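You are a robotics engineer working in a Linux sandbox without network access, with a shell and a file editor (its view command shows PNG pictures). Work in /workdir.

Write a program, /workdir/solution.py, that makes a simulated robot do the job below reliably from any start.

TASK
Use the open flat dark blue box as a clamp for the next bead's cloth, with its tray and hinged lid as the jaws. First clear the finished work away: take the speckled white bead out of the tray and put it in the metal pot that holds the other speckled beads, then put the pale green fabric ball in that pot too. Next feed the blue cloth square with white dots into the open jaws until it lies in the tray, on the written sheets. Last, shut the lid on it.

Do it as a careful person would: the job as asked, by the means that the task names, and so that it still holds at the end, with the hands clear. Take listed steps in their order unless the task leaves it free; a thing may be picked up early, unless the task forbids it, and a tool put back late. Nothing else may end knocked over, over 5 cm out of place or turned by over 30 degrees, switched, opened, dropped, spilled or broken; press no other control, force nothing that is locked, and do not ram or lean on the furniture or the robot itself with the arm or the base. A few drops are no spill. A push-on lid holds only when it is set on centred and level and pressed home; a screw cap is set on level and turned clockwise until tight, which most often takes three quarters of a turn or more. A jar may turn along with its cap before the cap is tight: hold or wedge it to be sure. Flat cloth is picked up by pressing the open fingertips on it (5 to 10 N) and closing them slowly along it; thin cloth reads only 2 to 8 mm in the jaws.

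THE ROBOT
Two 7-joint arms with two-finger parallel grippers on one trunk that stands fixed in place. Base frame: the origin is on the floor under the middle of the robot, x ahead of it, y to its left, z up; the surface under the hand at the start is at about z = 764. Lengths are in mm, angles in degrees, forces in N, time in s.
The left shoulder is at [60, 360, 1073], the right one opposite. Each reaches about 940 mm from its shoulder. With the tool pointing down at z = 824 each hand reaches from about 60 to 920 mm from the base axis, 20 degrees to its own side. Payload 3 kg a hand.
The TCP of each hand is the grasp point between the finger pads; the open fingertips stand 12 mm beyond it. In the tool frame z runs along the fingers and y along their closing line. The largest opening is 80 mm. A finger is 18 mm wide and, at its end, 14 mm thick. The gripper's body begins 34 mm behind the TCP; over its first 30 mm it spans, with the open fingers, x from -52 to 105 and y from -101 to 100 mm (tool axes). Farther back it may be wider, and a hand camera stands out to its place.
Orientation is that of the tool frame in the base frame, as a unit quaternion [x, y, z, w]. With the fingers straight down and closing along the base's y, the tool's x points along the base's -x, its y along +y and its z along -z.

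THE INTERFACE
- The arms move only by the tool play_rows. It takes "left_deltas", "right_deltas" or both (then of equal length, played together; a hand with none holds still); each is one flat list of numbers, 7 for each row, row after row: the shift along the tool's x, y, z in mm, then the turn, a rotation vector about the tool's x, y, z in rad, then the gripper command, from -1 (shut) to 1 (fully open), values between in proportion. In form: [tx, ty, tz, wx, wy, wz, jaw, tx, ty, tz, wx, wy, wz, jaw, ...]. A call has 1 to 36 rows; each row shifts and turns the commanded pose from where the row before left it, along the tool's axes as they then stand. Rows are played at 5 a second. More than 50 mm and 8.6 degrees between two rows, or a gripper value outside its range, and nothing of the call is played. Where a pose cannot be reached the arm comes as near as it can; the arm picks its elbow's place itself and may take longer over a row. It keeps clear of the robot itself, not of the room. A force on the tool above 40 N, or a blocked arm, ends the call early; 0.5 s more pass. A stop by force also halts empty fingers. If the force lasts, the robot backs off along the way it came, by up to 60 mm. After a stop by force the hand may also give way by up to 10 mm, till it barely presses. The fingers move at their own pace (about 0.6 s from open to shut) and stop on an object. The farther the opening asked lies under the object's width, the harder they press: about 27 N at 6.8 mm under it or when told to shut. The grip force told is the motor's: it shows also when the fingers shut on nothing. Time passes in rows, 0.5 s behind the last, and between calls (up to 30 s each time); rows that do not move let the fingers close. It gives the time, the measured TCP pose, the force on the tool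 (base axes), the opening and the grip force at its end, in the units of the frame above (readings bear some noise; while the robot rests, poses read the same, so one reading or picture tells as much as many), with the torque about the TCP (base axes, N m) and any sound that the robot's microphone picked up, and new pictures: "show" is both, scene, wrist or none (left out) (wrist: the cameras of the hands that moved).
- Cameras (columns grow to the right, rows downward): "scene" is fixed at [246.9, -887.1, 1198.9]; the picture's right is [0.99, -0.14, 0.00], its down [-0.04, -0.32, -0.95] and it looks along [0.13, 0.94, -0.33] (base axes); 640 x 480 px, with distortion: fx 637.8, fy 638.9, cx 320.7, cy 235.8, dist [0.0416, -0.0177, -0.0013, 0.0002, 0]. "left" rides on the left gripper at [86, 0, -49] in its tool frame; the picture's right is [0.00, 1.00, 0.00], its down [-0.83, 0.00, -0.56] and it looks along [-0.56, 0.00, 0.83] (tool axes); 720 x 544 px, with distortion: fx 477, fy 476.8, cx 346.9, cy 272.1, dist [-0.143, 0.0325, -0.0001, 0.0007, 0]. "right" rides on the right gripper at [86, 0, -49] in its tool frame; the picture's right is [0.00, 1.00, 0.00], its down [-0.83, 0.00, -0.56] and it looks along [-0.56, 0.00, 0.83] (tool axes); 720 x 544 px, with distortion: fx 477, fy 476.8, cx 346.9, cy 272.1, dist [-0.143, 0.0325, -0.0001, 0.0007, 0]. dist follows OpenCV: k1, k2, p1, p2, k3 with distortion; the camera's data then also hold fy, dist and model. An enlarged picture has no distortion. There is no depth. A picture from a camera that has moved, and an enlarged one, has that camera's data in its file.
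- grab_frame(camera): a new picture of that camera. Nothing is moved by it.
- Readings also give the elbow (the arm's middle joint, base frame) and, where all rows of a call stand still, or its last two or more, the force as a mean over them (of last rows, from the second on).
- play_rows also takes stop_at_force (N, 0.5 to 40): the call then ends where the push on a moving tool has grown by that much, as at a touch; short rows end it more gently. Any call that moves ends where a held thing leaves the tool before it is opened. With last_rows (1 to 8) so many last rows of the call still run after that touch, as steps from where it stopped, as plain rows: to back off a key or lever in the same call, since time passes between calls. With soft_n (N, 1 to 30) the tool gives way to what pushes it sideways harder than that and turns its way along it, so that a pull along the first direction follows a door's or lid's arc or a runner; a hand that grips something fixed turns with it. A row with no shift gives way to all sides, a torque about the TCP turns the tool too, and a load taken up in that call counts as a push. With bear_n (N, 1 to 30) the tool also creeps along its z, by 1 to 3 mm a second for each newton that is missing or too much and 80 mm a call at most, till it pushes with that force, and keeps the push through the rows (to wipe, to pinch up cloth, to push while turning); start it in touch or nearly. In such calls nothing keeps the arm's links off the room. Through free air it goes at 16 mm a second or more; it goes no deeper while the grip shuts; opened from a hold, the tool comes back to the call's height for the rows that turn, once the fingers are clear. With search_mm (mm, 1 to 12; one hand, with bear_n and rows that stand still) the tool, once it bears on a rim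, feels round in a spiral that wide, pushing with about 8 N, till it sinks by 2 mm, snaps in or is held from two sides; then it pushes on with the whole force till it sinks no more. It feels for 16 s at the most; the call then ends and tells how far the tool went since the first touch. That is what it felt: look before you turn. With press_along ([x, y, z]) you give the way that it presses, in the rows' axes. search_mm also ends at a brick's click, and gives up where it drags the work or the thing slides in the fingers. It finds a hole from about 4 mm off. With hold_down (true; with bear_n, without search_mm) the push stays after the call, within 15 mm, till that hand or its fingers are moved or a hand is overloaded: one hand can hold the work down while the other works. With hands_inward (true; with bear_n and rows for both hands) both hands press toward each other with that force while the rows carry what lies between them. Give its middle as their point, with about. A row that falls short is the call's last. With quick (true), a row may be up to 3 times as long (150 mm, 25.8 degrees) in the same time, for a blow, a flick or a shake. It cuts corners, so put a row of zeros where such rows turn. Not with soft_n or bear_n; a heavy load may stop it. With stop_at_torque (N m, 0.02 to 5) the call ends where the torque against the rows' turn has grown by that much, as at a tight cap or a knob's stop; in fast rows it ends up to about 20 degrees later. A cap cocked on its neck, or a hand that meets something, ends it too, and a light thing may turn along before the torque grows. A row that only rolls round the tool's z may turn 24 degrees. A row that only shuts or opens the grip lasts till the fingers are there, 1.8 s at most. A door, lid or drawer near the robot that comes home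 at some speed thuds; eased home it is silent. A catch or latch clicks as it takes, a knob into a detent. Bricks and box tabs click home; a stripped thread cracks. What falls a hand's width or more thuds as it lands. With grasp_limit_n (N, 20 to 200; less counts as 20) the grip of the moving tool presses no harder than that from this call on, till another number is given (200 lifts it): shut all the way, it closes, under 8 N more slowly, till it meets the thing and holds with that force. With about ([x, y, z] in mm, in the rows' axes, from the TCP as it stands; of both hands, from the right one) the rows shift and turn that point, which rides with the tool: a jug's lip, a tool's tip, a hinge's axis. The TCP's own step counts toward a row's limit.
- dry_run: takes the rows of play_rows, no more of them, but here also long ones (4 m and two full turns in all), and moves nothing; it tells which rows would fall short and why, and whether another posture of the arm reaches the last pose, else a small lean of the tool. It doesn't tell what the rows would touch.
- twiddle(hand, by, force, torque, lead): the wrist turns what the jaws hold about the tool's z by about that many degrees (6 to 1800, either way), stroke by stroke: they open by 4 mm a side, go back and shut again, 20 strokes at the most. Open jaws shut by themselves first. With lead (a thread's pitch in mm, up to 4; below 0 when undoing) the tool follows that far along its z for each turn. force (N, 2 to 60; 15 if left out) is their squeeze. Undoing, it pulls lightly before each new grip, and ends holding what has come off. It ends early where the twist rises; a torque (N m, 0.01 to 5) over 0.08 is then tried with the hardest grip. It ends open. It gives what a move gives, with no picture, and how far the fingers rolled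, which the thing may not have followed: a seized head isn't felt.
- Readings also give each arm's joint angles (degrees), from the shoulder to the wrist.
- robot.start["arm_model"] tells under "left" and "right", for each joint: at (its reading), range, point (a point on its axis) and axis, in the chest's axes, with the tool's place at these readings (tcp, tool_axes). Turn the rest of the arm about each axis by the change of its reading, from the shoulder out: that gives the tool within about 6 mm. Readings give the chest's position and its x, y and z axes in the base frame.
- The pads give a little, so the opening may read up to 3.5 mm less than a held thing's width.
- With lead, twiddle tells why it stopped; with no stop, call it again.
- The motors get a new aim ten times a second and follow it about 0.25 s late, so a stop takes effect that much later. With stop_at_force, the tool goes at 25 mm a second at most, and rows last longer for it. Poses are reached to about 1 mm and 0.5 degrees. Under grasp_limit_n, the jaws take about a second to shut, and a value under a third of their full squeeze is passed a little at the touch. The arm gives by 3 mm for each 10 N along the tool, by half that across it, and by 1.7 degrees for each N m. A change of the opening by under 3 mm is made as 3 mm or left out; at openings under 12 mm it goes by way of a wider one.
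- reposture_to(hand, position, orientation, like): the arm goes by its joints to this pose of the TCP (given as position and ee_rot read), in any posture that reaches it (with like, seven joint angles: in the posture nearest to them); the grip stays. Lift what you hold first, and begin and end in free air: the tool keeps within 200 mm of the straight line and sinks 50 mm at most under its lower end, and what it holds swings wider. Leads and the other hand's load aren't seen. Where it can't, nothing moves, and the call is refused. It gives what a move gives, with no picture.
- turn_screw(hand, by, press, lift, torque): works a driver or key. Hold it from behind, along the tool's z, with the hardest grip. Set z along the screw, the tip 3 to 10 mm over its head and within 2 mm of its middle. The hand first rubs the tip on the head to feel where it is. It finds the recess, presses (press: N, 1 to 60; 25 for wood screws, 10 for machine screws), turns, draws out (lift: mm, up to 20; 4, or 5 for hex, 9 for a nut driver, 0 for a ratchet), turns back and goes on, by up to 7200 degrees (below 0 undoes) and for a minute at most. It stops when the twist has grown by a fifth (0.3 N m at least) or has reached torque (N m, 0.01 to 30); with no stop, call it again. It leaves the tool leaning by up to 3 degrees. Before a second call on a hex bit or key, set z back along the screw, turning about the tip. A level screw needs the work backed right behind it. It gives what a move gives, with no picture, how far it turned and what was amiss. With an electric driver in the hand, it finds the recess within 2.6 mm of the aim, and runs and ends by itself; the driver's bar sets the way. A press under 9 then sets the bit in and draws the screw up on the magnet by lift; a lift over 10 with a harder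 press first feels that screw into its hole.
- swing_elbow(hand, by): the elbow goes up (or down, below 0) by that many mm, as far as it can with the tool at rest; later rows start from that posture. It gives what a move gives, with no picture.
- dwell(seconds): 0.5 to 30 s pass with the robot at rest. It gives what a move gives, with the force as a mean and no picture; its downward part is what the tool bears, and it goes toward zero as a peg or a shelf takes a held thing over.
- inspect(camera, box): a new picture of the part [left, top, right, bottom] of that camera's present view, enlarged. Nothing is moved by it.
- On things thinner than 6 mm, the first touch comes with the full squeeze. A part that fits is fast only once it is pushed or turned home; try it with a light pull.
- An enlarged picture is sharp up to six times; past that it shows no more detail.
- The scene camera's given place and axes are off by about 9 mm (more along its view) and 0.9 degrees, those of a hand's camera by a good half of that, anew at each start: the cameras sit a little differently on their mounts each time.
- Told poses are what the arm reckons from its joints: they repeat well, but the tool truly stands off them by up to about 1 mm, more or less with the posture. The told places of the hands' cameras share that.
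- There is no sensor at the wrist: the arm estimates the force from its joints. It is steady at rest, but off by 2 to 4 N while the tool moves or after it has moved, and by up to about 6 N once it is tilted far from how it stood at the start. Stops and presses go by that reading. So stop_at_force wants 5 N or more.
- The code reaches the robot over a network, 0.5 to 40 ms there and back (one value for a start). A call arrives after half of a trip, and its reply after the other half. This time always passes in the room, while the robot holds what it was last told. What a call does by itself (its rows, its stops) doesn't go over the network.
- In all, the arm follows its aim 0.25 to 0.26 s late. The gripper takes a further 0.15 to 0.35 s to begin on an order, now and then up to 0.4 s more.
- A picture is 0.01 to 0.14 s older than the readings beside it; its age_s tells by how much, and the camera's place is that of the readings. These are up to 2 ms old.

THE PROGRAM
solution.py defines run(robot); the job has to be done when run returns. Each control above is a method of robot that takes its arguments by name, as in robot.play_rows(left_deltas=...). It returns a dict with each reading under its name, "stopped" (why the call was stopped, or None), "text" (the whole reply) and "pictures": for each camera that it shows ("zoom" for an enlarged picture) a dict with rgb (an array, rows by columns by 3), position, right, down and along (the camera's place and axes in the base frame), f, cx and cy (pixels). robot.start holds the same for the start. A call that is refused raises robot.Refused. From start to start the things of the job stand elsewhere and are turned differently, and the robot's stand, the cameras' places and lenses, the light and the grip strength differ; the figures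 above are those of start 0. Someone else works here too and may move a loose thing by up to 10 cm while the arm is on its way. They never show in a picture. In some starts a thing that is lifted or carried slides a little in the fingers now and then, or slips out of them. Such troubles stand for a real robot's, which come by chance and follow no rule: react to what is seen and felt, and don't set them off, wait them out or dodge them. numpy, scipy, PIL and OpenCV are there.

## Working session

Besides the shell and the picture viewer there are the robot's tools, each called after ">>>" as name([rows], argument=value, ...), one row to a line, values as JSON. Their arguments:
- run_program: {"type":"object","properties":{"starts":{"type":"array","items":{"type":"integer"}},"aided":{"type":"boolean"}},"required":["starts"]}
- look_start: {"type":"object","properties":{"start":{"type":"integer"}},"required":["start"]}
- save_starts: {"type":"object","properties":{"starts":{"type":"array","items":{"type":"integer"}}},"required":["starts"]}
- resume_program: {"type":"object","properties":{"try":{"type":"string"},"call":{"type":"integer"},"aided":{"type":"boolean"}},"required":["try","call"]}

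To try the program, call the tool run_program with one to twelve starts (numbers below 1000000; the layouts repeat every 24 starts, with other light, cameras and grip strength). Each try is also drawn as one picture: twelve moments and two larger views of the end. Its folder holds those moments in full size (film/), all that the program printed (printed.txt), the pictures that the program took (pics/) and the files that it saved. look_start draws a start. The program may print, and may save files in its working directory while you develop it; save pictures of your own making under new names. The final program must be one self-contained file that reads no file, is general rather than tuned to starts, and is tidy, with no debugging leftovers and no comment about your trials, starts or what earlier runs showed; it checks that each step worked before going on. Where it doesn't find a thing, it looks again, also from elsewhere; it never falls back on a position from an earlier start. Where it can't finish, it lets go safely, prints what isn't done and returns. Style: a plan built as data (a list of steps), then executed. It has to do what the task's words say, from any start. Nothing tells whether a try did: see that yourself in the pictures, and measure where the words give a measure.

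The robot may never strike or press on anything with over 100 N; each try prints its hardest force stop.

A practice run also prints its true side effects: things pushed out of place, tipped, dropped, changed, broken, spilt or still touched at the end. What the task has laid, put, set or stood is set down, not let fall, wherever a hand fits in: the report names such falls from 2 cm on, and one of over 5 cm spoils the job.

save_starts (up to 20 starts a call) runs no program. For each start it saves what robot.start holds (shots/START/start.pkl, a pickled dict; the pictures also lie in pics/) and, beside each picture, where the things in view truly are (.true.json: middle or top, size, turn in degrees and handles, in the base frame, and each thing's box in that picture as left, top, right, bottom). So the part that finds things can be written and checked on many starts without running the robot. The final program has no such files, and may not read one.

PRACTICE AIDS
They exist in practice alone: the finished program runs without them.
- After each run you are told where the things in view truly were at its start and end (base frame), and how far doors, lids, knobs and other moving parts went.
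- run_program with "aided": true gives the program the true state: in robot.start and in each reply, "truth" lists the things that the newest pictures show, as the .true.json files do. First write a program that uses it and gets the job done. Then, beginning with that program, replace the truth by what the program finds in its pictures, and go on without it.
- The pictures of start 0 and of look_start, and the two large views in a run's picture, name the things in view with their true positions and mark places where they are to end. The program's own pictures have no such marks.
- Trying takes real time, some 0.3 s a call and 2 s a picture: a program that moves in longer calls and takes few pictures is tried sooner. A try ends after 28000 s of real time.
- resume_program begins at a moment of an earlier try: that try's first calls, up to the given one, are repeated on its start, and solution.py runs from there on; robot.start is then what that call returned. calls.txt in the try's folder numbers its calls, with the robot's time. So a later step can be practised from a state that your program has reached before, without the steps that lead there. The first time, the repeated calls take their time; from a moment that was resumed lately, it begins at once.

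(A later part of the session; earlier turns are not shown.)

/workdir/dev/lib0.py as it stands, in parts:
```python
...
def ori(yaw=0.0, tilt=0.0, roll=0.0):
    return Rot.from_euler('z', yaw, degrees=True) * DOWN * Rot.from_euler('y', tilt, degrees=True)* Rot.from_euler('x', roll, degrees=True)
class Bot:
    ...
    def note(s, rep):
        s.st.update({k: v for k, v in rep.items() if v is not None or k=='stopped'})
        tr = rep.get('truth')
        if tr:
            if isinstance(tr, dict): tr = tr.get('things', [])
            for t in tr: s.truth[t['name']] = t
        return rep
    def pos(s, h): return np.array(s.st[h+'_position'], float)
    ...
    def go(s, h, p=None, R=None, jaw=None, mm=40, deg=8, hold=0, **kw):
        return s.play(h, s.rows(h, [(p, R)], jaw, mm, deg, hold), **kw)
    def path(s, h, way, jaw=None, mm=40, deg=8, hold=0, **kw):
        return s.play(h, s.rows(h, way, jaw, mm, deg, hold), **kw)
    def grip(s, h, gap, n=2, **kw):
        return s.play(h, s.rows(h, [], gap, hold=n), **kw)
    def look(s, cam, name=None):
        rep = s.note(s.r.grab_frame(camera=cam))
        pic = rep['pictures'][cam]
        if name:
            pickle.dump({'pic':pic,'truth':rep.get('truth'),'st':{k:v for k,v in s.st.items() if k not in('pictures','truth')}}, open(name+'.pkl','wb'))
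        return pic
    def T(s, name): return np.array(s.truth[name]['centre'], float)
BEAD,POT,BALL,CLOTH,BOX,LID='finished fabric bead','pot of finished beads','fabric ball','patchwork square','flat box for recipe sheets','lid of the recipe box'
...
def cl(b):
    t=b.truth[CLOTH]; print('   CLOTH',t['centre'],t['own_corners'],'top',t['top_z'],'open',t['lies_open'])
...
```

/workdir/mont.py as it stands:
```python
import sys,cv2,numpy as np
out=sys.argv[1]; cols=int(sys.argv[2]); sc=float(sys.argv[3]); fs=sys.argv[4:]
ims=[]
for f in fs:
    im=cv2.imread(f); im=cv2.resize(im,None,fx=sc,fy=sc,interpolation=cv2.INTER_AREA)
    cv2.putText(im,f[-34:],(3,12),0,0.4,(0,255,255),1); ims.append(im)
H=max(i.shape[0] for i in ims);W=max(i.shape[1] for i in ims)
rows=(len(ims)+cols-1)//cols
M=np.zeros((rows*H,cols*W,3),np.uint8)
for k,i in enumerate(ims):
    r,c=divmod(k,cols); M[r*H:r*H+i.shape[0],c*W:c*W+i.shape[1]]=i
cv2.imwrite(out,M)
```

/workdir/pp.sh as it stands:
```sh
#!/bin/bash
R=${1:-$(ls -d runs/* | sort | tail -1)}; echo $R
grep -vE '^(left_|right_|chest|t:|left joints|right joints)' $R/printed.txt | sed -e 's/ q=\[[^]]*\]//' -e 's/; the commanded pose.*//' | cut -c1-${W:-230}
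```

>>> run_program(starts=[1,3,4,8], aided=true)

```text
start 1: the program ran to its end; ended at 24 s after 12 calls; force stops 0; side effects: square blue is still touched; picture: runs/007_start1/film.png
truly, at the start (base frame, mm): finished fabric bead middle [388.0, 41.0, 777.0], turned -91.0 degrees; pot of finished beads middle [333.0, -426.0, 790.0], turned 64.0 degrees; fabric ball middle [655.0, -69.0, 781.0], turned -90.0 degrees; patchwork square middle [370.0, 290.0, 760.0], its own corners [[311.0, 341.0, 760.0], [319.0, 231.0, 760.0], [429.0, 239.0, 760.0], [421.0, 349.0, 760.0]], 100% lying open; flat box for recipe sheets middle [410.0, 70.0, 766.0], turned -90.0 degrees; lid of the recipe box middle [502.0, 70.0, 837.0], turned to 110.0 degrees (shut 0.0, open 110.0); stray fabric scrap middle [634.0, -109.0, 766.0], its own corners [[628.0, -95.0, 766.0], [627.0, -117.0, 766.0], [639.0, -118.0, 766.0], [640.0, -107.0, 766.0]], 100% lying open; leather thimble middle [666.0, -125.0, 772.0], turned -82.0 degrees; fabric scrap middle [680.0, -176.0, 766.0], its own corners [[677.0, -171.0, 766.0], [675.0, -181.0, 766.0], [682.0, -184.0, 766.0], [685.0, -170.0, 767.0]], 100% lying open; fabric scrap middle [681.0, -169.0, 766.0], its own corners [[677.0, -168.0, 766.0], [677.0, -172.0, 766.0], [686.0, -169.0, 766.0], [682.0, -165.0, 766.0]], 100% lying open; fabric scrap middle [685.0, -181.0, 766.0], its own corners [[683.0, -177.0, 767.0], [681.0, -185.0, 766.0], [687.0, -186.0, 766.0], [689.0, -177.0, 766.0]], 100% lying open; fabric scrap middle [688.0, -164.0, 766.0], its own corners [[685.0, -160.0, 766.0], [685.0, -169.0, 766.0], [690.0, -168.0, 766.0], [692.0, -159.0, 766.0]], 100% lying open; fabric scrap middle [695.0, -174.0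, 766.0], its own corners [[686.0, -169.0, 767.0], [684.0, -178.0, 766.0], [703.0, -179.0, 766.0], [709.0, -170.0, 766.0]], 100% lying open; fabric scrap middle [698.0, -158.0, 766.0], its own corners [[693.0, -157.0, 766.0], [693.0, -162.0, 766.0], [703.0, -162.0, 766.0], [702.0, -152.0, 766.0]], 100% lying open; bail of the pot of finished beads middle [355.0, -381.0, 822.0], turned to -0.0 degrees (shut 0.0, open 165.0); fabric scrap middle [699.0, -166.0, 766.0], its own corners [[690.0, -161.0, 766.0], [687.0, -171.0, 766.0], [710.0, -172.0, 766.0], [710.0, -160.0, 766.0]], 100% lying open
truly, at the end (base frame, mm): finished fabric bead middle [388.0, 41.0, 777.0], turned -91.0 degrees; pot of finished beads middle [333.0, -426.0, 790.0], turned 64.0 degrees; fabric ball middle [655.0, -69.0, 781.0], turned -90.0 degrees; patchwork square middle [371.0, 289.0, 786.0], its own corners [[353.0, 299.0, 760.0], [358.0, 247.0, 771.0], [382.0, 281.0, 762.0], [392.0, 330.0, 761.0]], 28% lying open; flat box for recipe sheets middle [410.0, 70.0, 766.0], turned -90.0 degrees; lid of the recipe box middle [502.0, 70.0, 837.0], turned to 110.0 degrees (shut 0.0, open 110.0); recipe sheet middle [410.0, 70.0, 764.0], its own corners [[351.0, 134.0, 764.0], [354.0, 4.0, 764.0], [469.0, 6.0, 764.0], [466.0, 136.0, 764.0]], 100% lying open; recipe sheet middle [410.0, 70.0, 764.0], its own corners [[354.0, 136.0, 764.0], [351.0, 6.0, 764.0], [466.0, 4.0, 764.0], [469.0, 134.0, 764.0]], 100% lying open; scrap bowl middle [740.0, 355.0, 782.0], turned -90.0 degrees; finished fabric bead middle [705.0, 477.0, 773.0], turned -90.0 degrees; craft scale tare button middle [674.0, 580.0, 779.0], slid to -0.0 (shut 0.0, open 2.0); pincushion middle [775.0, 168.0, 788.0], turned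 -90.0 degrees; frosted craft mat middle [685.0, 0.0, 765.0], turned -90.0 degrees
truly, parts that move: lid of the recipe box turns from 0 (shut) to 110 (open) degrees: 110 at the start, 110 to 110 on the way, 110 at the end; bail of the pot of finished beads turns from 0 (shut) to 165 (open) degrees: -0 at the start, -0 to -0 on the way, -0 at the end; craft scale tare button slides from 0 (shut) to 2 (open) mm: -0 at the start, -0 to -0 on the way, -0 at the end
VARIANT right 45 0 80 7 4
[left] t=3.3 p=[ 350.8  599.  1099.6] F=[-1.2, 0.0, 0.0] T=[-0.12, -0.14, -0.06] gap=79.9 gf=0.0 q=[-12.4, -34.9, -23.8, 145.0, -14.4, 68.2, -26.9] stop=None
[right] t=6.2 p=[ 369.7  290.1 1000.3] F=[1.1, 0.3, 0.7] T=[-0.02, 0.04, 0.1] gap=79.9 gf=0.0 q=[47.6, 36.8, 23.0, 78.6, -14.5, 67.6, 27.3] stop=None
[right] t=8.3 p=[370.1 289.6 785. ] F=[1.0, 0.3, -0.3] T=[-0.15, 0.07, 0.09] gap=79.9 gf=0.0 q=[50.6, 53.8, 17.7, 82.0, -19.9, 47.1, 29.8] stop=None
[right] t=10.7 p=[370.6 290.6 773.5] F=[2.4, 0.1, 0.6] T=[-0.11, 0.19, 0.22] gap=79.9 gf=0.0 q=[50.7, 55.5, 17.5, 80.8, -19.8, 46.8, 29.5] stop=stopped in row 9 (right hand): the force on the tool changed by as much as was asked; the commanded pose now lies on the row's line, as far along as the tool got
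[right] t=12.5 p=[370.9 290.9 773.3] F=[0.4, -1.0, 6.8] T=[-0.14, 0.14, 0.14] gap=79.9 gf=0.1 q=[50.8, 55.5, 17.4, 80.8, -19.8, 46.7, 29.6] stop=None
[right] t=22.0 p=[371.  291.1 773.3] F=[1.3, -0.1, 5.0] T=[-0.03, -0.06, 0.18] gap=1.8 gf=37.1 q=[50.8, 55.4, 17.3, 81.1, -19.8, 46.1, 29.7] stop=None
   CLOTH [370.0, 292.0, 761.0] [[337.0, 314.0, 760.0], [343.0, 241.0, 761.0], [401.0, 268.0, 760.0], [400.0, 346.0, 760.0]] top 770.0 open 0.47
[right] t=23.6 p=[371.6 289.9 810. ] F=[0.7, 0.7, 0.6] T=[-0.09, 0.05, 0.17] gap=1.8 gf=37.3 q=[50.1, 51.3, 18.2, 82.7, -18.8, 48.8, 29.3] stop=None
   CLOTH [371.0, 289.0, 786.0] [[353.0, 299.0, 760.0], [358.0, 246.0, 771.0], [382.0, 280.0, 762.0], [392.0, 332.0, 762.0]] top 805.0 open 0.29

start 3: the program ran to its end; ended at 23 s after 12 calls; force stops 0; side effects: square blue is still touched; picture: runs/007_start3/film.png
truly, at the start (base frame, mm): finished fabric bead middle [388.0, 41.0, 777.0], turned -91.0 degrees; pot of finished beads middle [330.0, -231.0, 790.0], turned 144.0 degrees; fabric ball middle [655.0, -69.0, 781.0], turned -90.0 degrees; patchwork square middle [370.0, 290.0, 760.0], its own corners [[311.0, 341.0, 760.0], [319.0, 231.0, 760.0], [429.0, 239.0, 760.0], [421.0, 349.0, 760.0]], 100% lying open; flat box for recipe sheets middle [410.0, 70.0, 766.0], turned -90.0 degrees; lid of the recipe box middle [502.0, 70.0, 837.0], turned to 110.0 degrees (shut 0.0, open 110.0); glass-headed pin middle [761.0, 183.0, 809.0], turned -47.0 degrees; glass-headed pin middle [752.0, 166.0, 808.0], turned 4.0 degrees; glass-headed pin middle [779.0, 191.0, 808.0], turned -99.0 degrees; scrap bowl middle [740.0, 355.0, 782.0], turned -90.0 degrees; bail of the small aluminium pot middle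 [775.0, -256.0, 828.0], turned to -0.0 degrees (shut 0.0, open 165.0); long darning needle middle [762.0, 149.0, 817.0], turned 56.0 degrees; glass-headed pin middle [793.0, 178.0, 809.0], turned -150.0 degrees; glass-headed pin middle [781.0, 149.0, 809.0], turned 107.0 degrees; threaded needle middle [654.0, -78.0, 787.0], turned 83.0 degrees; glass-headed pin middle [797.0, 159.0, 808.0], turned 159.0 degrees
truly, at the end (base frame, mm): pot of finished beads middle [330.0, -231.0, 790.0], turned 144.0 degrees; fabric ball middle [655.0, -69.0, 781.0], turned -90.0 degrees; patchwork square middle [370.0, 291.0, 779.0], its own corners [[360.0, 312.0, 760.0], [338.0, 258.0, 760.0], [407.0, 271.0, 760.0], [377.0, 316.0, 760.0]], 35% lying open; flat box for recipe sheets middle [410.0, 70.0, 766.0], turned -90.0 degrees; lid of the recipe box middle [502.0, 70.0, 837.0], turned to 110.0 degrees (shut 0.0, open 110.0); recipe sheet middle [410.0, 70.0, 764.0], its own corners [[351.0, 134.0, 764.0], [354.0, 4.0, 764.0], [469.0, 6.0, 764.0], [466.0, 136.0, 764.0]], 100% lying open; scrap bowl middle [740.0, 355.0, 782.0], turned -90.0 degrees; finished fabric bead middle [705.0, 477.0, 773.0], turned -90.0 degrees; glass-headed pin middle [752.0, 166.0, 808.0], turned 4.0 degrees; glass-headed pin middle [761.0, 183.0, 809.0], turned -47.0 degrees; long darning needle middle [762.0, 149.0, 817.0], turned 56.0 degrees; glass-headed pin middle [779.0, 191.0, 808.0], turned -99.0 degrees; craft scale tare button middle [674.0, 580.0, 779.0], slid to -0.0 (shut 0.0, open 2.0); pincushion middle [775.0, 168.0, 788.0], turned -90.0 degrees; frosted craft mat middle [685.0, 0.0, 765.0], turned -90.0 degrees; glass-headed pin middle [781.0, 149.0, 809.0], turned 107.0 degrees
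truly, parts that move: lid of the recipe box turns from 0 (shut) to 110 (open) degrees: 110 at the start, 110 to 110 on the way, 110 at the end; bail of the small aluminium pot turns from 0 (shut) to 165 (open) degrees: -0 at the start, -0 to -0 on the way, -0 at the end; craft scale tare button slides from 0 (shut) to 2 (open) mm: -0 at the start, -0 to -0 on the way, -0 at the end
VARIANT right 4 0 60 7 3
[left] t=3.3 p=[ 350.6  599.6 1099.7] F=[0.5, -0.3, -0.6] T=[-0.05, -0.05, 0.02] gap=80.0 gf=0.1 q=[-14.5, -34.4, -22.0, 145.1, -13.2, 67.8, -27.9] stop=None
[right] t=6.7 p=[ 369.7  290.5 1000.4] F=[-1.6, 1.2, -1.6] T=[-0.09, -0.23, 0.03] gap=60.1 gf=0.1 q=[49.0, 36.5, 21.1, 78.6, -13.5, 67.4, 67.6] stop=None
[right] t=8.4 p=[369.1 290.  784.6] F=[0.8, 1.2, -0.4] T=[0.03, 0.04, -0.11] gap=60.1 gf=0.1 q=[51.8, 53.6, 16.1, 82.1, -17.9, 46.8, 70.0] stop=None
[right] t=10.4 p=[369.6 290.9 774.1] F=[0.7, 2.1, 0.3] T=[-0.07, -0.11, 0.06] gap=60.1 gf=0.1 q=[52.1, 54.9, 15.8, 81.2, -18.0, 46.2, 70.0] stop=stopped in row 8 (right hand): the force on the tool changed by as much as was asked; the commanded pose now lies on the row's line, as far along as the tool got
[right] t=12.2 p=[369.8 290.6 773.9] F=[-0.1, 0.6, 7.3] T=[-0.11, -0.01, 0.03] gap=60.1 gf=0.0 q=[52.1, 54.9, 15.7, 81.3, -18.0, 46.1, 70.0] stop=None
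[right] t=21.3 p=[370.  291.4 773.9] F=[0.5, 1.3, 7.1] T=[-0.29, -0.27, 0.07] gap=1.6 gf=39.7 q=[52.2, 55.0, 15.7, 81.1, -17.9, 46.1, 69.6] stop=None
   CLOTH [369.0, 292.0, 760.0] [[333.0, 328.0, 760.0], [324.0, 254.0, 760.0], [407.0, 253.0, 760.0], [399.0, 335.0, 760.0]] top 764.0 open 0.55
[right] t=22.9 p=[369.8 290.1 809.4] F=[-0.1, 3.4, -4.4] T=[-0.33, -0.07, -0.05] gap=1.6 gf=39.7 q=[51.6, 50.9, 16.4, 82.9, -17.0, 48.6, 69.2] stop=None
   CLOTH [370.0, 291.0, 779.0] [[360.0, 312.0, 760.0], [338.0, 258.0, 760.0], [407.0, 271.0, 760.0], [377.0, 316.0, 760.0]] top 796.0 open 0.35

start 4: the program ran to its end; ended at 21 s after 15 calls; force stops 6, the hardest at 60 N; side effects: none; picture: runs/007_start4/film.png
truly, at the start (base frame, mm): finished fabric bead middle [388.0, 41.0, 777.0], turned -91.0 degrees; pot of finished beads middle [306.0, -409.0, 790.0], turned 168.0 degrees; fabric ball middle [655.0, -70.0, 781.0], turned -90.0 degrees; patchwork square middle [370.0, 290.0, 760.0], its own corners [[311.0, 341.0, 760.0], [319.0, 231.0, 760.0], [429.0, 239.0, 760.0], [421.0, 349.0, 760.0]], 100% lying open; flat box for recipe sheets middle [410.0, 70.0, 766.0], turned -90.0 degrees; lid of the recipe box middle [502.0, 70.0, 837.0], turned to 110.0 degrees (shut 0.0, open 110.0); bail of the small aluminium pot middle [775.0, -256.0, 828.0], turned to -0.0 degrees (shut 0.0, open 165.0); small aluminium pot middle [771.0, -205.0, 796.0], turned -85.0 degrees; fabric scrap middle [685.0, -181.0, 766.0], its own corners [[683.0, -177.0, 767.0], [681.0, -185.0, 766.0], [687.0, -186.0, 766.0], [689.0, -177.0, 766.0]], 100% lying open; fabric scrap middle [680.0, -176.0, 766.0], its own corners [[677.0, -171.0, 766.0], [675.0, -181.0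, 766.0], [682.0, -184.0, 766.0], [685.0, -170.0, 767.0]], 100% lying open; sewing box lid middle [641.0, -381.0, 813.0], turned to -0.0 degrees (shut 0.0, open 93.0); fabric scrap middle [698.0, -186.0, 766.0], its own corners [[692.0, -181.0, 766.0], [699.0, -190.0, 766.0], [702.0, -191.0, 766.0], [700.0, -183.0, 766.0]], 100% lying open; thread cone middle [775.0, -207.0, 787.0], turned -135.0 degrees; fabric scrap middle [681.0, -169.0, 766.0], its own corners [[677.0, -168.0, 766.0], [677.0, -172.0, 766.0], [686.0, -170.0, 766.0], [682.0, -165.0, 766.0]], 100% lying open; fabric scrap middle [699.0, -181.0, 766.0], its own corners [[694.0, -178.0, 766.0], [694.0, -185.0, 766.0], [704.0, -185.0, 766.0], [705.0, -177.0, 766.0]], 100% lying open; fabric scrap middle [695.0, -174.0, 766.0], its own corners [[686.0, -169.0, 767.0], [684.0, -178.0, 766.0], [703.0, -179.0, 766.0], [709.0, -170.0, 766.0]], 100% lying open
truly, at the end (base frame, mm): finished fabric bead middle [388.0, 41.0, 777.0], turned -91.0 degrees; pot of finished beads middle [306.0, -409.0, 790.0], turned 168.0 degrees; fabric ball middle [655.0, -70.0, 781.0], turned -90.0 degrees; patchwork square middle [376.0, 294.0, 760.0], its own corners [[348.0, 354.0, 760.0], [318.0, 256.0, 760.0], [408.0, 241.0, 760.0], [434.0, 327.0, 760.0]], 80% lying open; flat box for recipe sheets middle [410.0, 70.0, 766.0], turned -90.0 degrees; lid of the recipe box middle [502.0, 70.0, 837.0], turned to 110.0 degrees (shut 0.0, open 110.0); recipe sheet middle [410.0, 70.0, 764.0], its own corners [[351.0, 134.0, 764.0], [354.0, 4.0, 764.0], [469.0, 6.0, 764.0], [466.0, 136.0, 764.0]], 100% lying open; recipe sheet middle [410.0, 70.0, 764.0], its own corners [[354.0, 136.0, 764.0], [351.0, 6.0, 764.0], [466.0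, 4.0, 764.0], [469.0, 134.0, 764.0]], 100% lying open; bail of the small aluminium pot middle [775.0, -256.0, 828.0], turned to -0.0 degrees (shut 0.0, open 165.0); small aluminium pot middle [771.0, -205.0, 796.0], turned -85.0 degrees; fabric scrap middle [685.0, -181.0, 766.0], its own corners [[683.0, -177.0, 767.0], [681.0, -185.0, 766.0], [687.0, -186.0, 766.0], [689.0, -177.0, 766.0]], 100% lying open; fabric scrap middle [680.0, -176.0, 766.0], its own corners [[677.0, -171.0, 766.0], [675.0, -181.0, 766.0], [682.0, -184.0, 766.0], [685.0, -170.0, 767.0]], 100% lying open; sewing box lid middle [641.0, -381.0, 813.0], turned to -0.0 degrees (shut 0.0, open 93.0); fabric scrap middle [698.0, -186.0, 766.0], its own corners [[692.0, -181.0, 766.0], [699.0, -190.0, 766.0], [702.0, -191.0, 766.0], [700.0, -183.0, 766.0]], 100% lying open; thread cone middle [775.0, -207.0, 787.0], turned -135.0 degrees; fabric scrap middle [681.0, -169.0, 766.0], its own corners [[677.0, -168.0, 766.0], [677.0, -172.0, 766.0], [686.0, -170.0, 766.0], [682.0, -165.0, 766.0]], 100% lying open
truly, parts that move: lid of the recipe box turns from 0 (shut) to 110 (open) degrees: 110 at the start, 110 to 110 on the way, 110 at the end; bail of the small aluminium pot turns from 0 (shut) to 165 (open) degrees: -0 at the start, -0 to -0 on the way, -0 at the end; sewing box lid turns from 0 (shut) to 93 (open) degrees: -0 at the start, -0 to -0 on the way, -0 at the end
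5.8] F=[0.4, -1.6, 0.2] T=[-0.01, 0.17, -0.01] gap=69.9 gf=0.1 q=[6.0, 13.1, 4.9, 156.3, 7.7, 30.1, 7.5] stop=stopped in row 7 (left hand): the force on the tool changed by as much as was asked; the commanded pose now lies on the row's line, as far along as the tool got
[left] t=6.2 p=[371.8 290.8 776. ] F=[0.8, -2.0, 0.4] T=[0.0, 0.26, -0.12] gap=69.9 gf=0.1 q=[6.1, 13.1, 4.9, 156.2, 7.7, 30.1, 7.6] stop=stopped in row 4 (left hand): the force on the tool passed its limit at 54 N (the readings are from after the stop); the commanded pose is now the measured one
[left] t=12.6 p=[372.6 290.8 775.8] F=[1.9, -1.3, -1.3] T=[0.07, 0.37, -0.04] gap=19.4 gf=0.0 q=[6.1, 13.2, 4.9, 156.2, 7.6, 29.8, 7.5] stop=stopped in row 16 (left hand): the force on the tool passed its limit at 48 N (the readings are from after the stop); the commanded pose is now the measured one
[left] t=14.2 p=[373.5 290.6 775.7] F=[1.5, -2.2, -1.7] T=[0.09, 0.3, -0.07] gap=11.4 gf=0.1 q=[6.1, 13.3, 4.9, 156.0, 7.6, 29.8, 7.6] stop=stopped in row 2 (left hand): the force on the tool passed its limit at 52 N (the readings are from after the stop); the commanded pose is now the measured one
[left] t=15.4 p=[374.5 290.4 776. ] F=[-1.4, -2.3, -1.6] T=[0.11, 0.09, -0.16] gap=6.1 gf=0.0 q=[6.1, 13.2, 4.8, 155.9, 7.6, 29.8, 7.6] stop=stopped in row 2 (left hand): the force on the tool passed its limit at 60 N (the readings are from after the stop); the commanded pose is now the measured one
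[left] t=18.3 p=[375.5 290.7 775.7] F=[1.6, -1.4, 0.4] T=[0.06, 0.35, -0.12] gap=0.0 gf=28.1 q=[6.1, 13.3, 4.8, 156.0, 7.5, 29.3, 7.7] stop=stopped in row 2 (left hand): the force on the tool passed its limit at 54 N (the readings are from after the stop); the commanded pose is now the measured one
[left] t=19.6 p=[376.3 290.3 775.6] F=[0.8, -2.1, 3.0] T=[0.17, 0.34, -0.2] gap=0.0 gf=28.9 q=[6.1, 13.4, 4.8, 155.9, 7.5, 29.4, 7.7] stop=stopped in row 2 (left hand): the force on the tool passed its limit at 49 N (the readings are from after the stop); the commanded pose is now the measured one
   CLOTH [376.0, 294.0, 760.0] [[348.0, 354.0, 760.0], [318.0, 257.0, 760.0], [408.0, 241.0, 760.0], [434.0, 327.0, 760.0]] top 760.0 open 0.81
[left] t=21.2 p=[376.3 290.4 816.1] F=[1.7, -2.4, -2.4] T=[0.2, 0.4, -0.2] gap=0.0 gf=28.7 q=[6.1, 5.1, 4.9, 157.1, 7.3, 36.4, 8.2] stop=None
   CLOTH [376.0, 294.0, 760.0] [[348.0, 354.0, 760.0], [318.0, 256.0, 760.0], [408.0, 241.0, 760.0], [434.0, 327.0, 760.0]] top 760.0 open 0.8

start 8: the program ran to its end; ended at 28 s after 12 calls; force stops 0; side effects: none; picture: runs/007_start8/film.png
truly, at the start (base frame, mm): finished fabric bead middle [388.0, 41.0, 777.0], turned -91.0 degrees; pot of finished beads middle [335.0, -367.0, 790.0], turned -29.0 degrees; fabric ball middle [655.0, -69.0, 781.0], turned -90.0 degrees; patchwork square middle [370.0, 290.0, 760.0], its own corners [[311.0, 341.0, 760.0], [319.0, 231.0, 760.0], [429.0, 239.0, 760.0], [421.0, 349.0, 760.0]], 100% lying open; flat box for recipe sheets middle [410.0, 70.0, 766.0], turned -90.0 degrees; lid of the recipe box middle [502.0, 70.0, 837.0], turned to 110.0 degrees (shut 0.0, open 110.0); bail of the small aluminium pot middle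 [775.0, -256.0, 828.0], turned to -0.0 degrees (shut 0.0, open 165.0); sewing box lid middle [642.0, -381.0, 813.0], turned to -0.0 degrees (shut 0.0, open 93.0); small aluminium pot middle [771.0, -205.0, 796.0], turned -85.0 degrees; thread cone middle [775.0, -207.0, 787.0], turned -135.0 degrees; fabric scrap middle [685.0, -181.0, 766.0], its own corners [[683.0, -177.0, 767.0], [681.0, -185.0, 766.0], [687.0, -186.0, 766.0], [689.0, -177.0, 766.0]], 100% lying open; fabric scrap middle [680.0, -176.0, 766.0], its own corners [[677.0, -171.0, 766.0], [675.0, -181.0, 766.0], [682.0, -184.0, 766.0], [685.0, -170.0, 767.0]], 100% lying open; fabric scrap middle [698.0, -186.0, 766.0], its own corners [[692.0, -181.0, 766.0], [699.0, -190.0, 766.0], [702.0, -191.0, 766.0], [700.0, -183.0, 766.0]], 100% lying open; fabric scrap middle [699.0, -181.0, 766.0], its own corners [[694.0, -178.0, 766.0], [694.0, -185.0, 766.0], [704.0, -185.0, 766.0], [705.0, -177.0, 766.0]], 100% lying open; fabric scrap middle [681.0, -169.0, 766.0], its own corners [[677.0, -168.0, 766.0], [677.0, -172.0, 766.0], [686.0, -169.0, 766.0], [682.0, -165.0, 766.0]], 100% lying open; fabric scrap middle [695.0, -174.0, 766.0], its own corners [[686.0, -169.0, 767.0], [684.0, -178.0, 766.0], [703.0, -179.0, 766.0], [709.0, -170.0, 766.0]], 100% lying open
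truly, at the end (base frame, mm): finished fabric bead middle [388.0, 41.0, 777.0], turned -91.0 degrees; pot of finished beads middle [335.0, -367.0, 790.0], turned -29.0 degrees; fabric ball middle [655.0, -69.0, 781.0], turned -90.0 degrees; patchwork square middle [371.0, 290.0, 760.0], its own corners [[324.0, 314.0, 760.0], [343.0, 237.0, 760.0], [418.0, 263.0, 760.0], [401.0, 343.0, 760.0]], 60% lying open; flat box for recipe sheets middle [410.0, 70.0, 766.0], turned -90.0 degrees; lid of the recipe box middle [502.0, 70.0, 837.0], turned to 110.0 degrees (shut 0.0, open 110.0); recipe sheet middle [410.0, 70.0, 764.0], its own corners [[351.0, 134.0, 764.0], [354.0, 4.0, 764.0], [469.0, 6.0, 764.0], [466.0, 136.0, 764.0]], 100% lying open; recipe sheet middle [410.0, 70.0, 764.0], its own corners [[354.0, 136.0, 764.0], [351.0, 6.0, 764.0], [466.0, 4.0, 764.0], [469.0, 134.0, 764.0]], 100% lying open; scrap bowl middle [740.0, 355.0, 782.0], turned -90.0 degrees; finished fabric bead middle [705.0, 477.0, 773.0], turned -90.0 degrees; long darning needle middle [762.0, 149.0, 817.0], turned 56.0 degrees; craft scale tare button middle [674.0, 580.0, 779.0], slid to -0.0 (shut 0.0, open 2.0); pincushion middle [775.0, 168.0, 788.0], turned -90.0 degrees; frosted craft mat middle [685.0, 0.0, 765.0], turned -90.0 degrees
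truly, parts that move: lid of the recipe box turns from 0 (shut) to 110 (open) degrees: 110 at the start, 110 to 110 on the way, 110 at the end; bail of the small aluminium pot turns from 0 (shut) to 165 (open) degrees: -0 at the start, -0 to -0 on the way, -0 at the end; sewing box lid turns from 0 (shut) to 93 (open) degrees: -0 at the start, -0 to -0 on the way, -0 at the end; craft scale tare button slides from 0 (shut) to 2 (open) mm: -0 at the start, -0 to -0 on the way, -0 at the end
VARIANT right 94 0 60 5 3
[left] t=2.4 p=[ 349.6  600.  1099.7] F=[0.8, -2.4, -1.1] T=[-0.02, 0.17, -0.18] gap=79.9 gf=0.1 q=[-13.9, -34.7, -22.8, 145.1, -13.5, 68.0, -27.9] stop=None
[right] t=6.2 p=[ 370.1  290.5 1000.5] F=[0.6, 0.0, -0.3] T=[-0.01, -0.17, 0.03] gap=59.9 gf=0.0 q=[43.2, 38.1, 29.2, 78.4, -19.0, 68.3, -19.8] stop=None
[right] t=7.9 p=[370.6 290.4 785.1] F=[-2.0, 0.5, -0.2] T=[-0.14, -0.28, 0.2] gap=59.9 gf=0.1 q=[46.7, 55.4, 23.0, 81.1, -25.4, 48.7, -16.4] stop=None
[right] t=10.2 p=[369.6 290.3 773.7] F=[0.5, 0.8, 0.2] T=[-0.13, 0.01, 0.01] gap=59.9 gf=0.1 q=[47.0, 56.5, 22.6, 80.8, -25.6, 47.8, -16.2] stop=stopped in row 9 (right hand): the force on the tool changed by as much as was asked; the commanded pose now lies on the row's line, as far along as the tool got
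[right] t=11.9 p=[369.9 290.7 773.6] F=[0.0, 0.0, 4.9] T=[-0.17, 0.06, 0.04] gap=59.9 gf=0.3 q=[47.0, 56.6, 22.6, 80.7, -25.6, 47.8, -16.3] stop=None
[right] t=26.8 p=[370.2 290.4 773.5] F=[0.5, 0.0, 4.8] T=[0.06, -0.23, 0.05] gap=1.8 gf=0.1 q=[47.0, 56.4, 22.5, 81.1, -25.8, 47.1, -16.3] stop=None
   CLOTH [371.0, 290.0, 760.0] [[324.0, 314.0, 760.0], [343.0, 237.0, 760.0], [416.0, 265.0, 760.0], [400.0, 343.0, 760.0]] top 760.0 open 0.59
[right] t=28.4 p=[369.7 289.9 810.5] F=[1.4, 1.2, -0.2] T=[-0.11, -0.11, 0.07] gap=0.0 gf=25.4 q=[46.1, 52.3, 23.7, 82.7, -24.6, 49.8, -16.7] stop=None
   CLOTH [371.0, 290.0, 760.0] [[324.0, 314.0, 760.0], [343.0, 237.0, 760.0], [418.0, 263.0, 760.0], [401.0, 343.0, 760.0]] top 760.0 open 0.6
```

```bash
cd /workdir; for r in $(ls -d runs/* | tail -4); do ./pp.sh $r; done;  python3 mont.py v/a.png 5 0.55 $(for r in $(ls -d runs/* | tail -4); do ls $r/pics/*.png | grep -v scene | tail -n 5; done)
```

```text
runs/007_start1
VARIANT right 45 0 80 7 4
[left] t=3.3 p=[ 350.8  599.  1099.6] F=[-1.2, 0.0, 0.0] T=[-0.12, -0.14, -0.06] gap=79.9 gf=0.0 stop=None
[right] t=6.2 p=[ 369.7  290.1 1000.3] F=[1.1, 0.3, 0.7] T=[-0.02, 0.04, 0.1] gap=79.9 gf=0.0 stop=None
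[right] t=8.3 p=[370.1 289.6 785. ] F=[1.0, 0.3, -0.3] T=[-0.15, 0.07, 0.09] gap=79.9 gf=0.0 stop=None
[right] t=10.7 p=[370.6 290.6 773.5] F=[2.4, 0.1, 0.6] T=[-0.11, 0.19, 0.22] gap=79.9 gf=0.0 stop=stopped in row 9 (right hand): the force on the tool changed by as much as was asked
[right] t=12.5 p=[370.9 290.9 773.3] F=[0.4, -1.0, 6.8] T=[-0.14, 0.14, 0.14] gap=79.9 gf=0.1 stop=None
[right] t=22.0 p=[371.  291.1 773.3] F=[1.3, -0.1, 5.0] T=[-0.03, -0.06, 0.18] gap=1.8 gf=37.1 stop=None
   CLOTH [370.0, 292.0, 761.0] [[337.0, 314.0, 760.0], [343.0, 241.0, 761.0], [401.0, 268.0, 760.0], [400.0, 346.0, 760.0]] top 770.0 open 0.47
[right] t=23.6 p=[371.6 289.9 810. ] F=[0.7, 0.7, 0.6] T=[-0.09, 0.05, 0.17] gap=1.8 gf=37.3 stop=None
   CLOTH [371.0, 289.0, 786.0] [[353.0, 299.0, 760.0], [358.0, 246.0, 771.0], [382.0, 280.0, 762.0], [392.0, 332.0, 762.0]] top 805.0 open 0.29
runs/007_start3
VARIANT right 4 0 60 7 3
[left] t=3.3 p=[ 350.6  599.6 1099.7] F=[0.5, -0.3, -0.6] T=[-0.05, -0.05, 0.02] gap=80.0 gf=0.1 stop=None
[right] t=6.7 p=[ 369.7  290.5 1000.4] F=[-1.6, 1.2, -1.6] T=[-0.09, -0.23, 0.03] gap=60.1 gf=0.1 stop=None
[right] t=8.4 p=[369.1 290.  784.6] F=[0.8, 1.2, -0.4] T=[0.03, 0.04, -0.11] gap=60.1 gf=0.1 stop=None
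[right] t=10.4 p=[369.6 290.9 774.1] F=[0.7, 2.1, 0.3] T=[-0.07, -0.11, 0.06] gap=60.1 gf=0.1 stop=stopped in row 8 (right hand): the force on the tool changed by as much as was asked
[right] t=12.2 p=[369.8 290.6 773.9] F=[-0.1, 0.6, 7.3] T=[-0.11, -0.01, 0.03] gap=60.1 gf=0.0 stop=None
[right] t=21.3 p=[370.  291.4 773.9] F=[0.5, 1.3, 7.1] T=[-0.29, -0.27, 0.07] gap=1.6 gf=39.7 stop=None
   CLOTH [369.0, 292.0, 760.0] [[333.0, 328.0, 760.0], [324.0, 254.0, 760.0], [407.0, 253.0, 760.0], [399.0, 335.0, 760.0]] top 764.0 open 0.55
[right] t=22.9 p=[369.8 290.1 809.4] F=[-0.1, 3.4, -4.4] T=[-0.33, -0.07, -0.05] gap=1.6 gf=39.7 stop=None
   CLOTH [370.0, 291.0, 779.0] [[360.0, 312.0, 760.0], [338.0, 258.0, 760.0], [407.0, 271.0, 760.0], [377.0, 316.0, 760.0]] top 796.0 open 0.35
runs/007_start4
VARIANT left 4 20 70 7 3
[left] t=1.4 p=[ 369.9  289.5 1000.2] F=[1.4, 0.5, -2.2] T=[-0.18, 0.45, 0.02] gap=69.9 gf=0.0 stop=None
[left] t=3.1 p=[369.1 290.2 784.7] F=[1.3, -1.7, -1.9] T=[0.11, 0.41, 0.09] gap=69.9 gf=0.2 stop=None
[left] t=4.9 p=[370.9 290.9 775.8] F=[0.4, -1.6, 0.2] T=[-0.01, 0.17, -0.01] gap=69.9 gf=0.1 stop=stopped in row 7 (left hand): the force on the tool changed by as much as was asked
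[left] t=6.2 p=[371.8 290.8 776. ] F=[0.8, -2.0, 0.4] T=[0.0, 0.26, -0.12] gap=69.9 gf=0.1 stop=stopped in row 4 (left hand): the force on the tool passed its limit at 54 N (the readings are from after the stop)
[left] t=12.6 p=[372.6 290.8 775.8] F=[1.9, -1.3, -1.3] T=[0.07, 0.37, -0.04] gap=19.4 gf=0.0 stop=stopped in row 16 (left hand): the force on the tool passed its limit at 48 N (the readings are from after the stop)
[left] t=14.2 p=[373.5 290.6 775.7] F=[1.5, -2.2, -1.7] T=[0.09, 0.3, -0.07] gap=11.4 gf=0.1 stop=stopped in row 2 (left hand): the force on the tool passed its limit at 52 N (the readings are from after the stop)
[left] t=15.4 p=[374.5 290.4 776. ] F=[-1.4, -2.3, -1.6] T=[0.11, 0.09, -0.16] gap=6.1 gf=0.0 stop=stopped in row 2 (left hand): the force on the tool passed its limit at 60 N (the readings are from after the stop)
[left] t=18.3 p=[375.5 290.7 775.7] F=[1.6, -1.4, 0.4] T=[0.06, 0.35, -0.12] gap=0.0 gf=28.1 stop=stopped in row 2 (left hand): the force on the tool passed its limit at 54 N (the readings are from after the stop)
[left] t=19.6 p=[376.3 290.3 775.6] F=[0.8, -2.1, 3.0] T=[0.17, 0.34, -0.2] gap=0.0 gf=28.9 stop=stopped in row 2 (left hand): the force on the tool passed its limit at 49 N (the readings are from after the stop)
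   CLOTH [376.0, 294.0, 760.0] [[348.0, 354.0, 760.0], [318.0, 257.0, 760.0], [408.0, 241.0, 760.0], [434.0, 327.0, 760.0]] top 760.0 open 0.81
[left] t=21.2 p=[376.3 290.4 816.1] F=[1.7, -2.4, -2.4] T=[0.2, 0.4, -0.2] gap=0.0 gf=28.7 stop=None
   CLOTH [376.0, 294.0, 760.0] [[348.0, 354.0, 760.0], [318.0, 256.0, 760.0], [408.0, 241.0, 760.0], [434.0, 327.0, 760.0]] top 760.0 open 0.8
runs/007_start8
VARIANT right 94 0 60 5 3
[left] t=2.4 p=[ 349.6  600.  1099.7] F=[0.8, -2.4, -1.1] T=[-0.02, 0.17, -0.18] gap=79.9 gf=0.1 stop=None
[right] t=6.2 p=[ 370.1  290.5 1000.5] F=[0.6, 0.0, -0.3] T=[-0.01, -0.17, 0.03] gap=59.9 gf=0.0 stop=None
[right] t=7.9 p=[370.6 290.4 785.1] F=[-2.0, 0.5, -0.2] T=[-0.14, -0.28, 0.2] gap=59.9 gf=0.1 stop=None
[right] t=10.2 p=[369.6 290.3 773.7] F=[0.5, 0.8, 0.2] T=[-0.13, 0.01, 0.01] gap=59.9 gf=0.1 stop=stopped in row 9 (right hand): the force on the tool changed by as much as was asked
[right] t=11.9 p=[369.9 290.7 773.6] F=[0.0, 0.0, 4.9] T=[-0.17, 0.06, 0.04] gap=59.9 gf=0.3 stop=None
[right] t=26.8 p=[370.2 290.4 773.5] F=[0.5, 0.0, 4.8] T=[0.06, -0.23, 0.05] gap=1.8 gf=0.1 stop=None
   CLOTH [371.0, 290.0, 760.0] [[324.0, 314.0, 760.0], [343.0, 237.0, 760.0], [416.0, 265.0, 760.0], [400.0, 343.0, 760.0]] top 760.0 open 0.59
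[right] t=28.4 p=[369.7 289.9 810.5] F=[1.4, 1.2, -0.2] T=[-0.11, -0.11, 0.07] gap=0.0 gf=25.4 stop=None
   CLOTH [371.0, 290.0, 760.0] [[324.0, 314.0, 760.0], [343.0, 237.0, 760.0], [418.0, 263.0, 760.0], [401.0, 343.0, 760.0]] top 760.0 open 0.6
```

View /workdir/v/a.png

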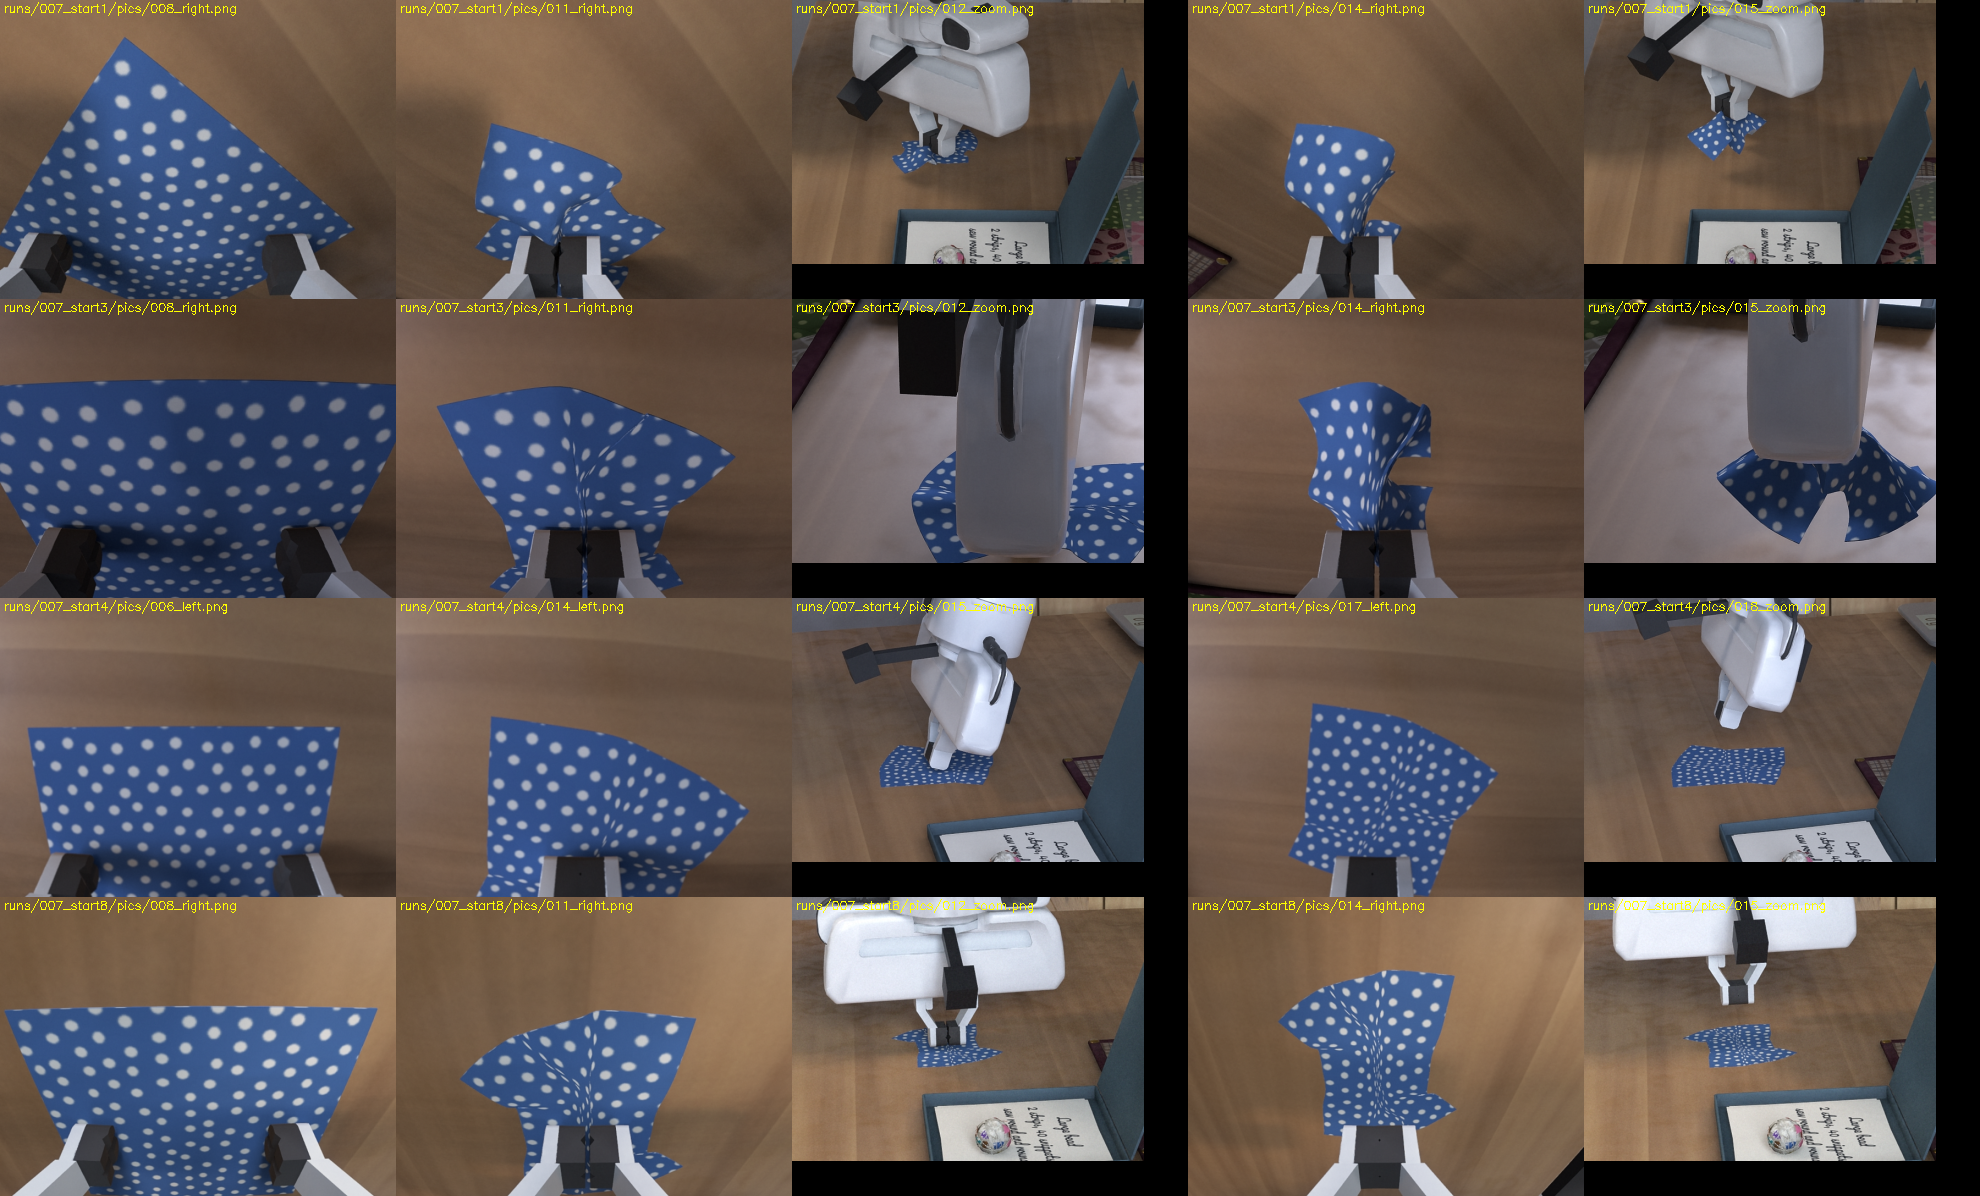

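```bash
cd /workdir; cat >> dev/lib0.py <<'E'
import builtins
_LOG=open('log.txt','w')
def print(*a,**k):
    builtins.print(*a,file=_LOG); _LOG.flush()
E
sed -i 's#\$R/printed.txt#$R/log.txt#' pp.sh
cat > dev/e6.py <<'E'
def press(b,h,p,R,gap,tag):
    b.go(h,[p[0],p[1],790],R,jaw=gap)
    b.go(h,[p[0],p[1],779],R,mm=5)
    r0=b.go(h,[p[0],p[1],765],R,mm=1,stop_at_force=5)
    dn=[float(x) for x in R.inv().apply([0,0,-1])]
    rep=b.grip(h,gap,n=10,bear_n=7,press_along=dn)
    F=[b.note(b.r.dwell(seconds=0.5))[h+'_wrist_force'][2] for i in range(3)]
    print('RES',tag,h,p,gap,'z',b.pos(h)[2],F,(r0['stopped'] or '')[-150:-100],'|',(rep['stopped'] or '')[50:85])
    q=b.pos(h); b.go(h,[q[0],q[1],790],R)
def run(robot):
    b = Bot(robot); c=b.T(CLOTH)
    b.go('left',[350,600,1100],ori())
    h='right'
    b.go(h,[c[0],c[1],1000],ori(4))
    for ln in (0,-10,10):
        for dx,gap in ((0,30),(5,40),(10,60)):
            press(b,h,c[:2]+[dx,0],ori(4,ln),gap,f'lean{ln}')
    b.path(h,[([c[0],c[1],1000],ori()),([450,-200,1050],ori())])
    h='left'
    b.go(h,[c[0],c[1],1000],ori(4))
    for ln in (0,10,25):
        for dx,gap in ((0,30),(5,40),(10,60)):
            press(b,h,c[:2]+[dx,0],ori(4,ln),gap,f'lean{ln}')
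    b.go(h,[c[0],c[1],900],ori(4,20)); b.look(h); cl(b)
E
cat dev/lib0.py dev/e6.py > solution.py
```

```text
(no output)
```

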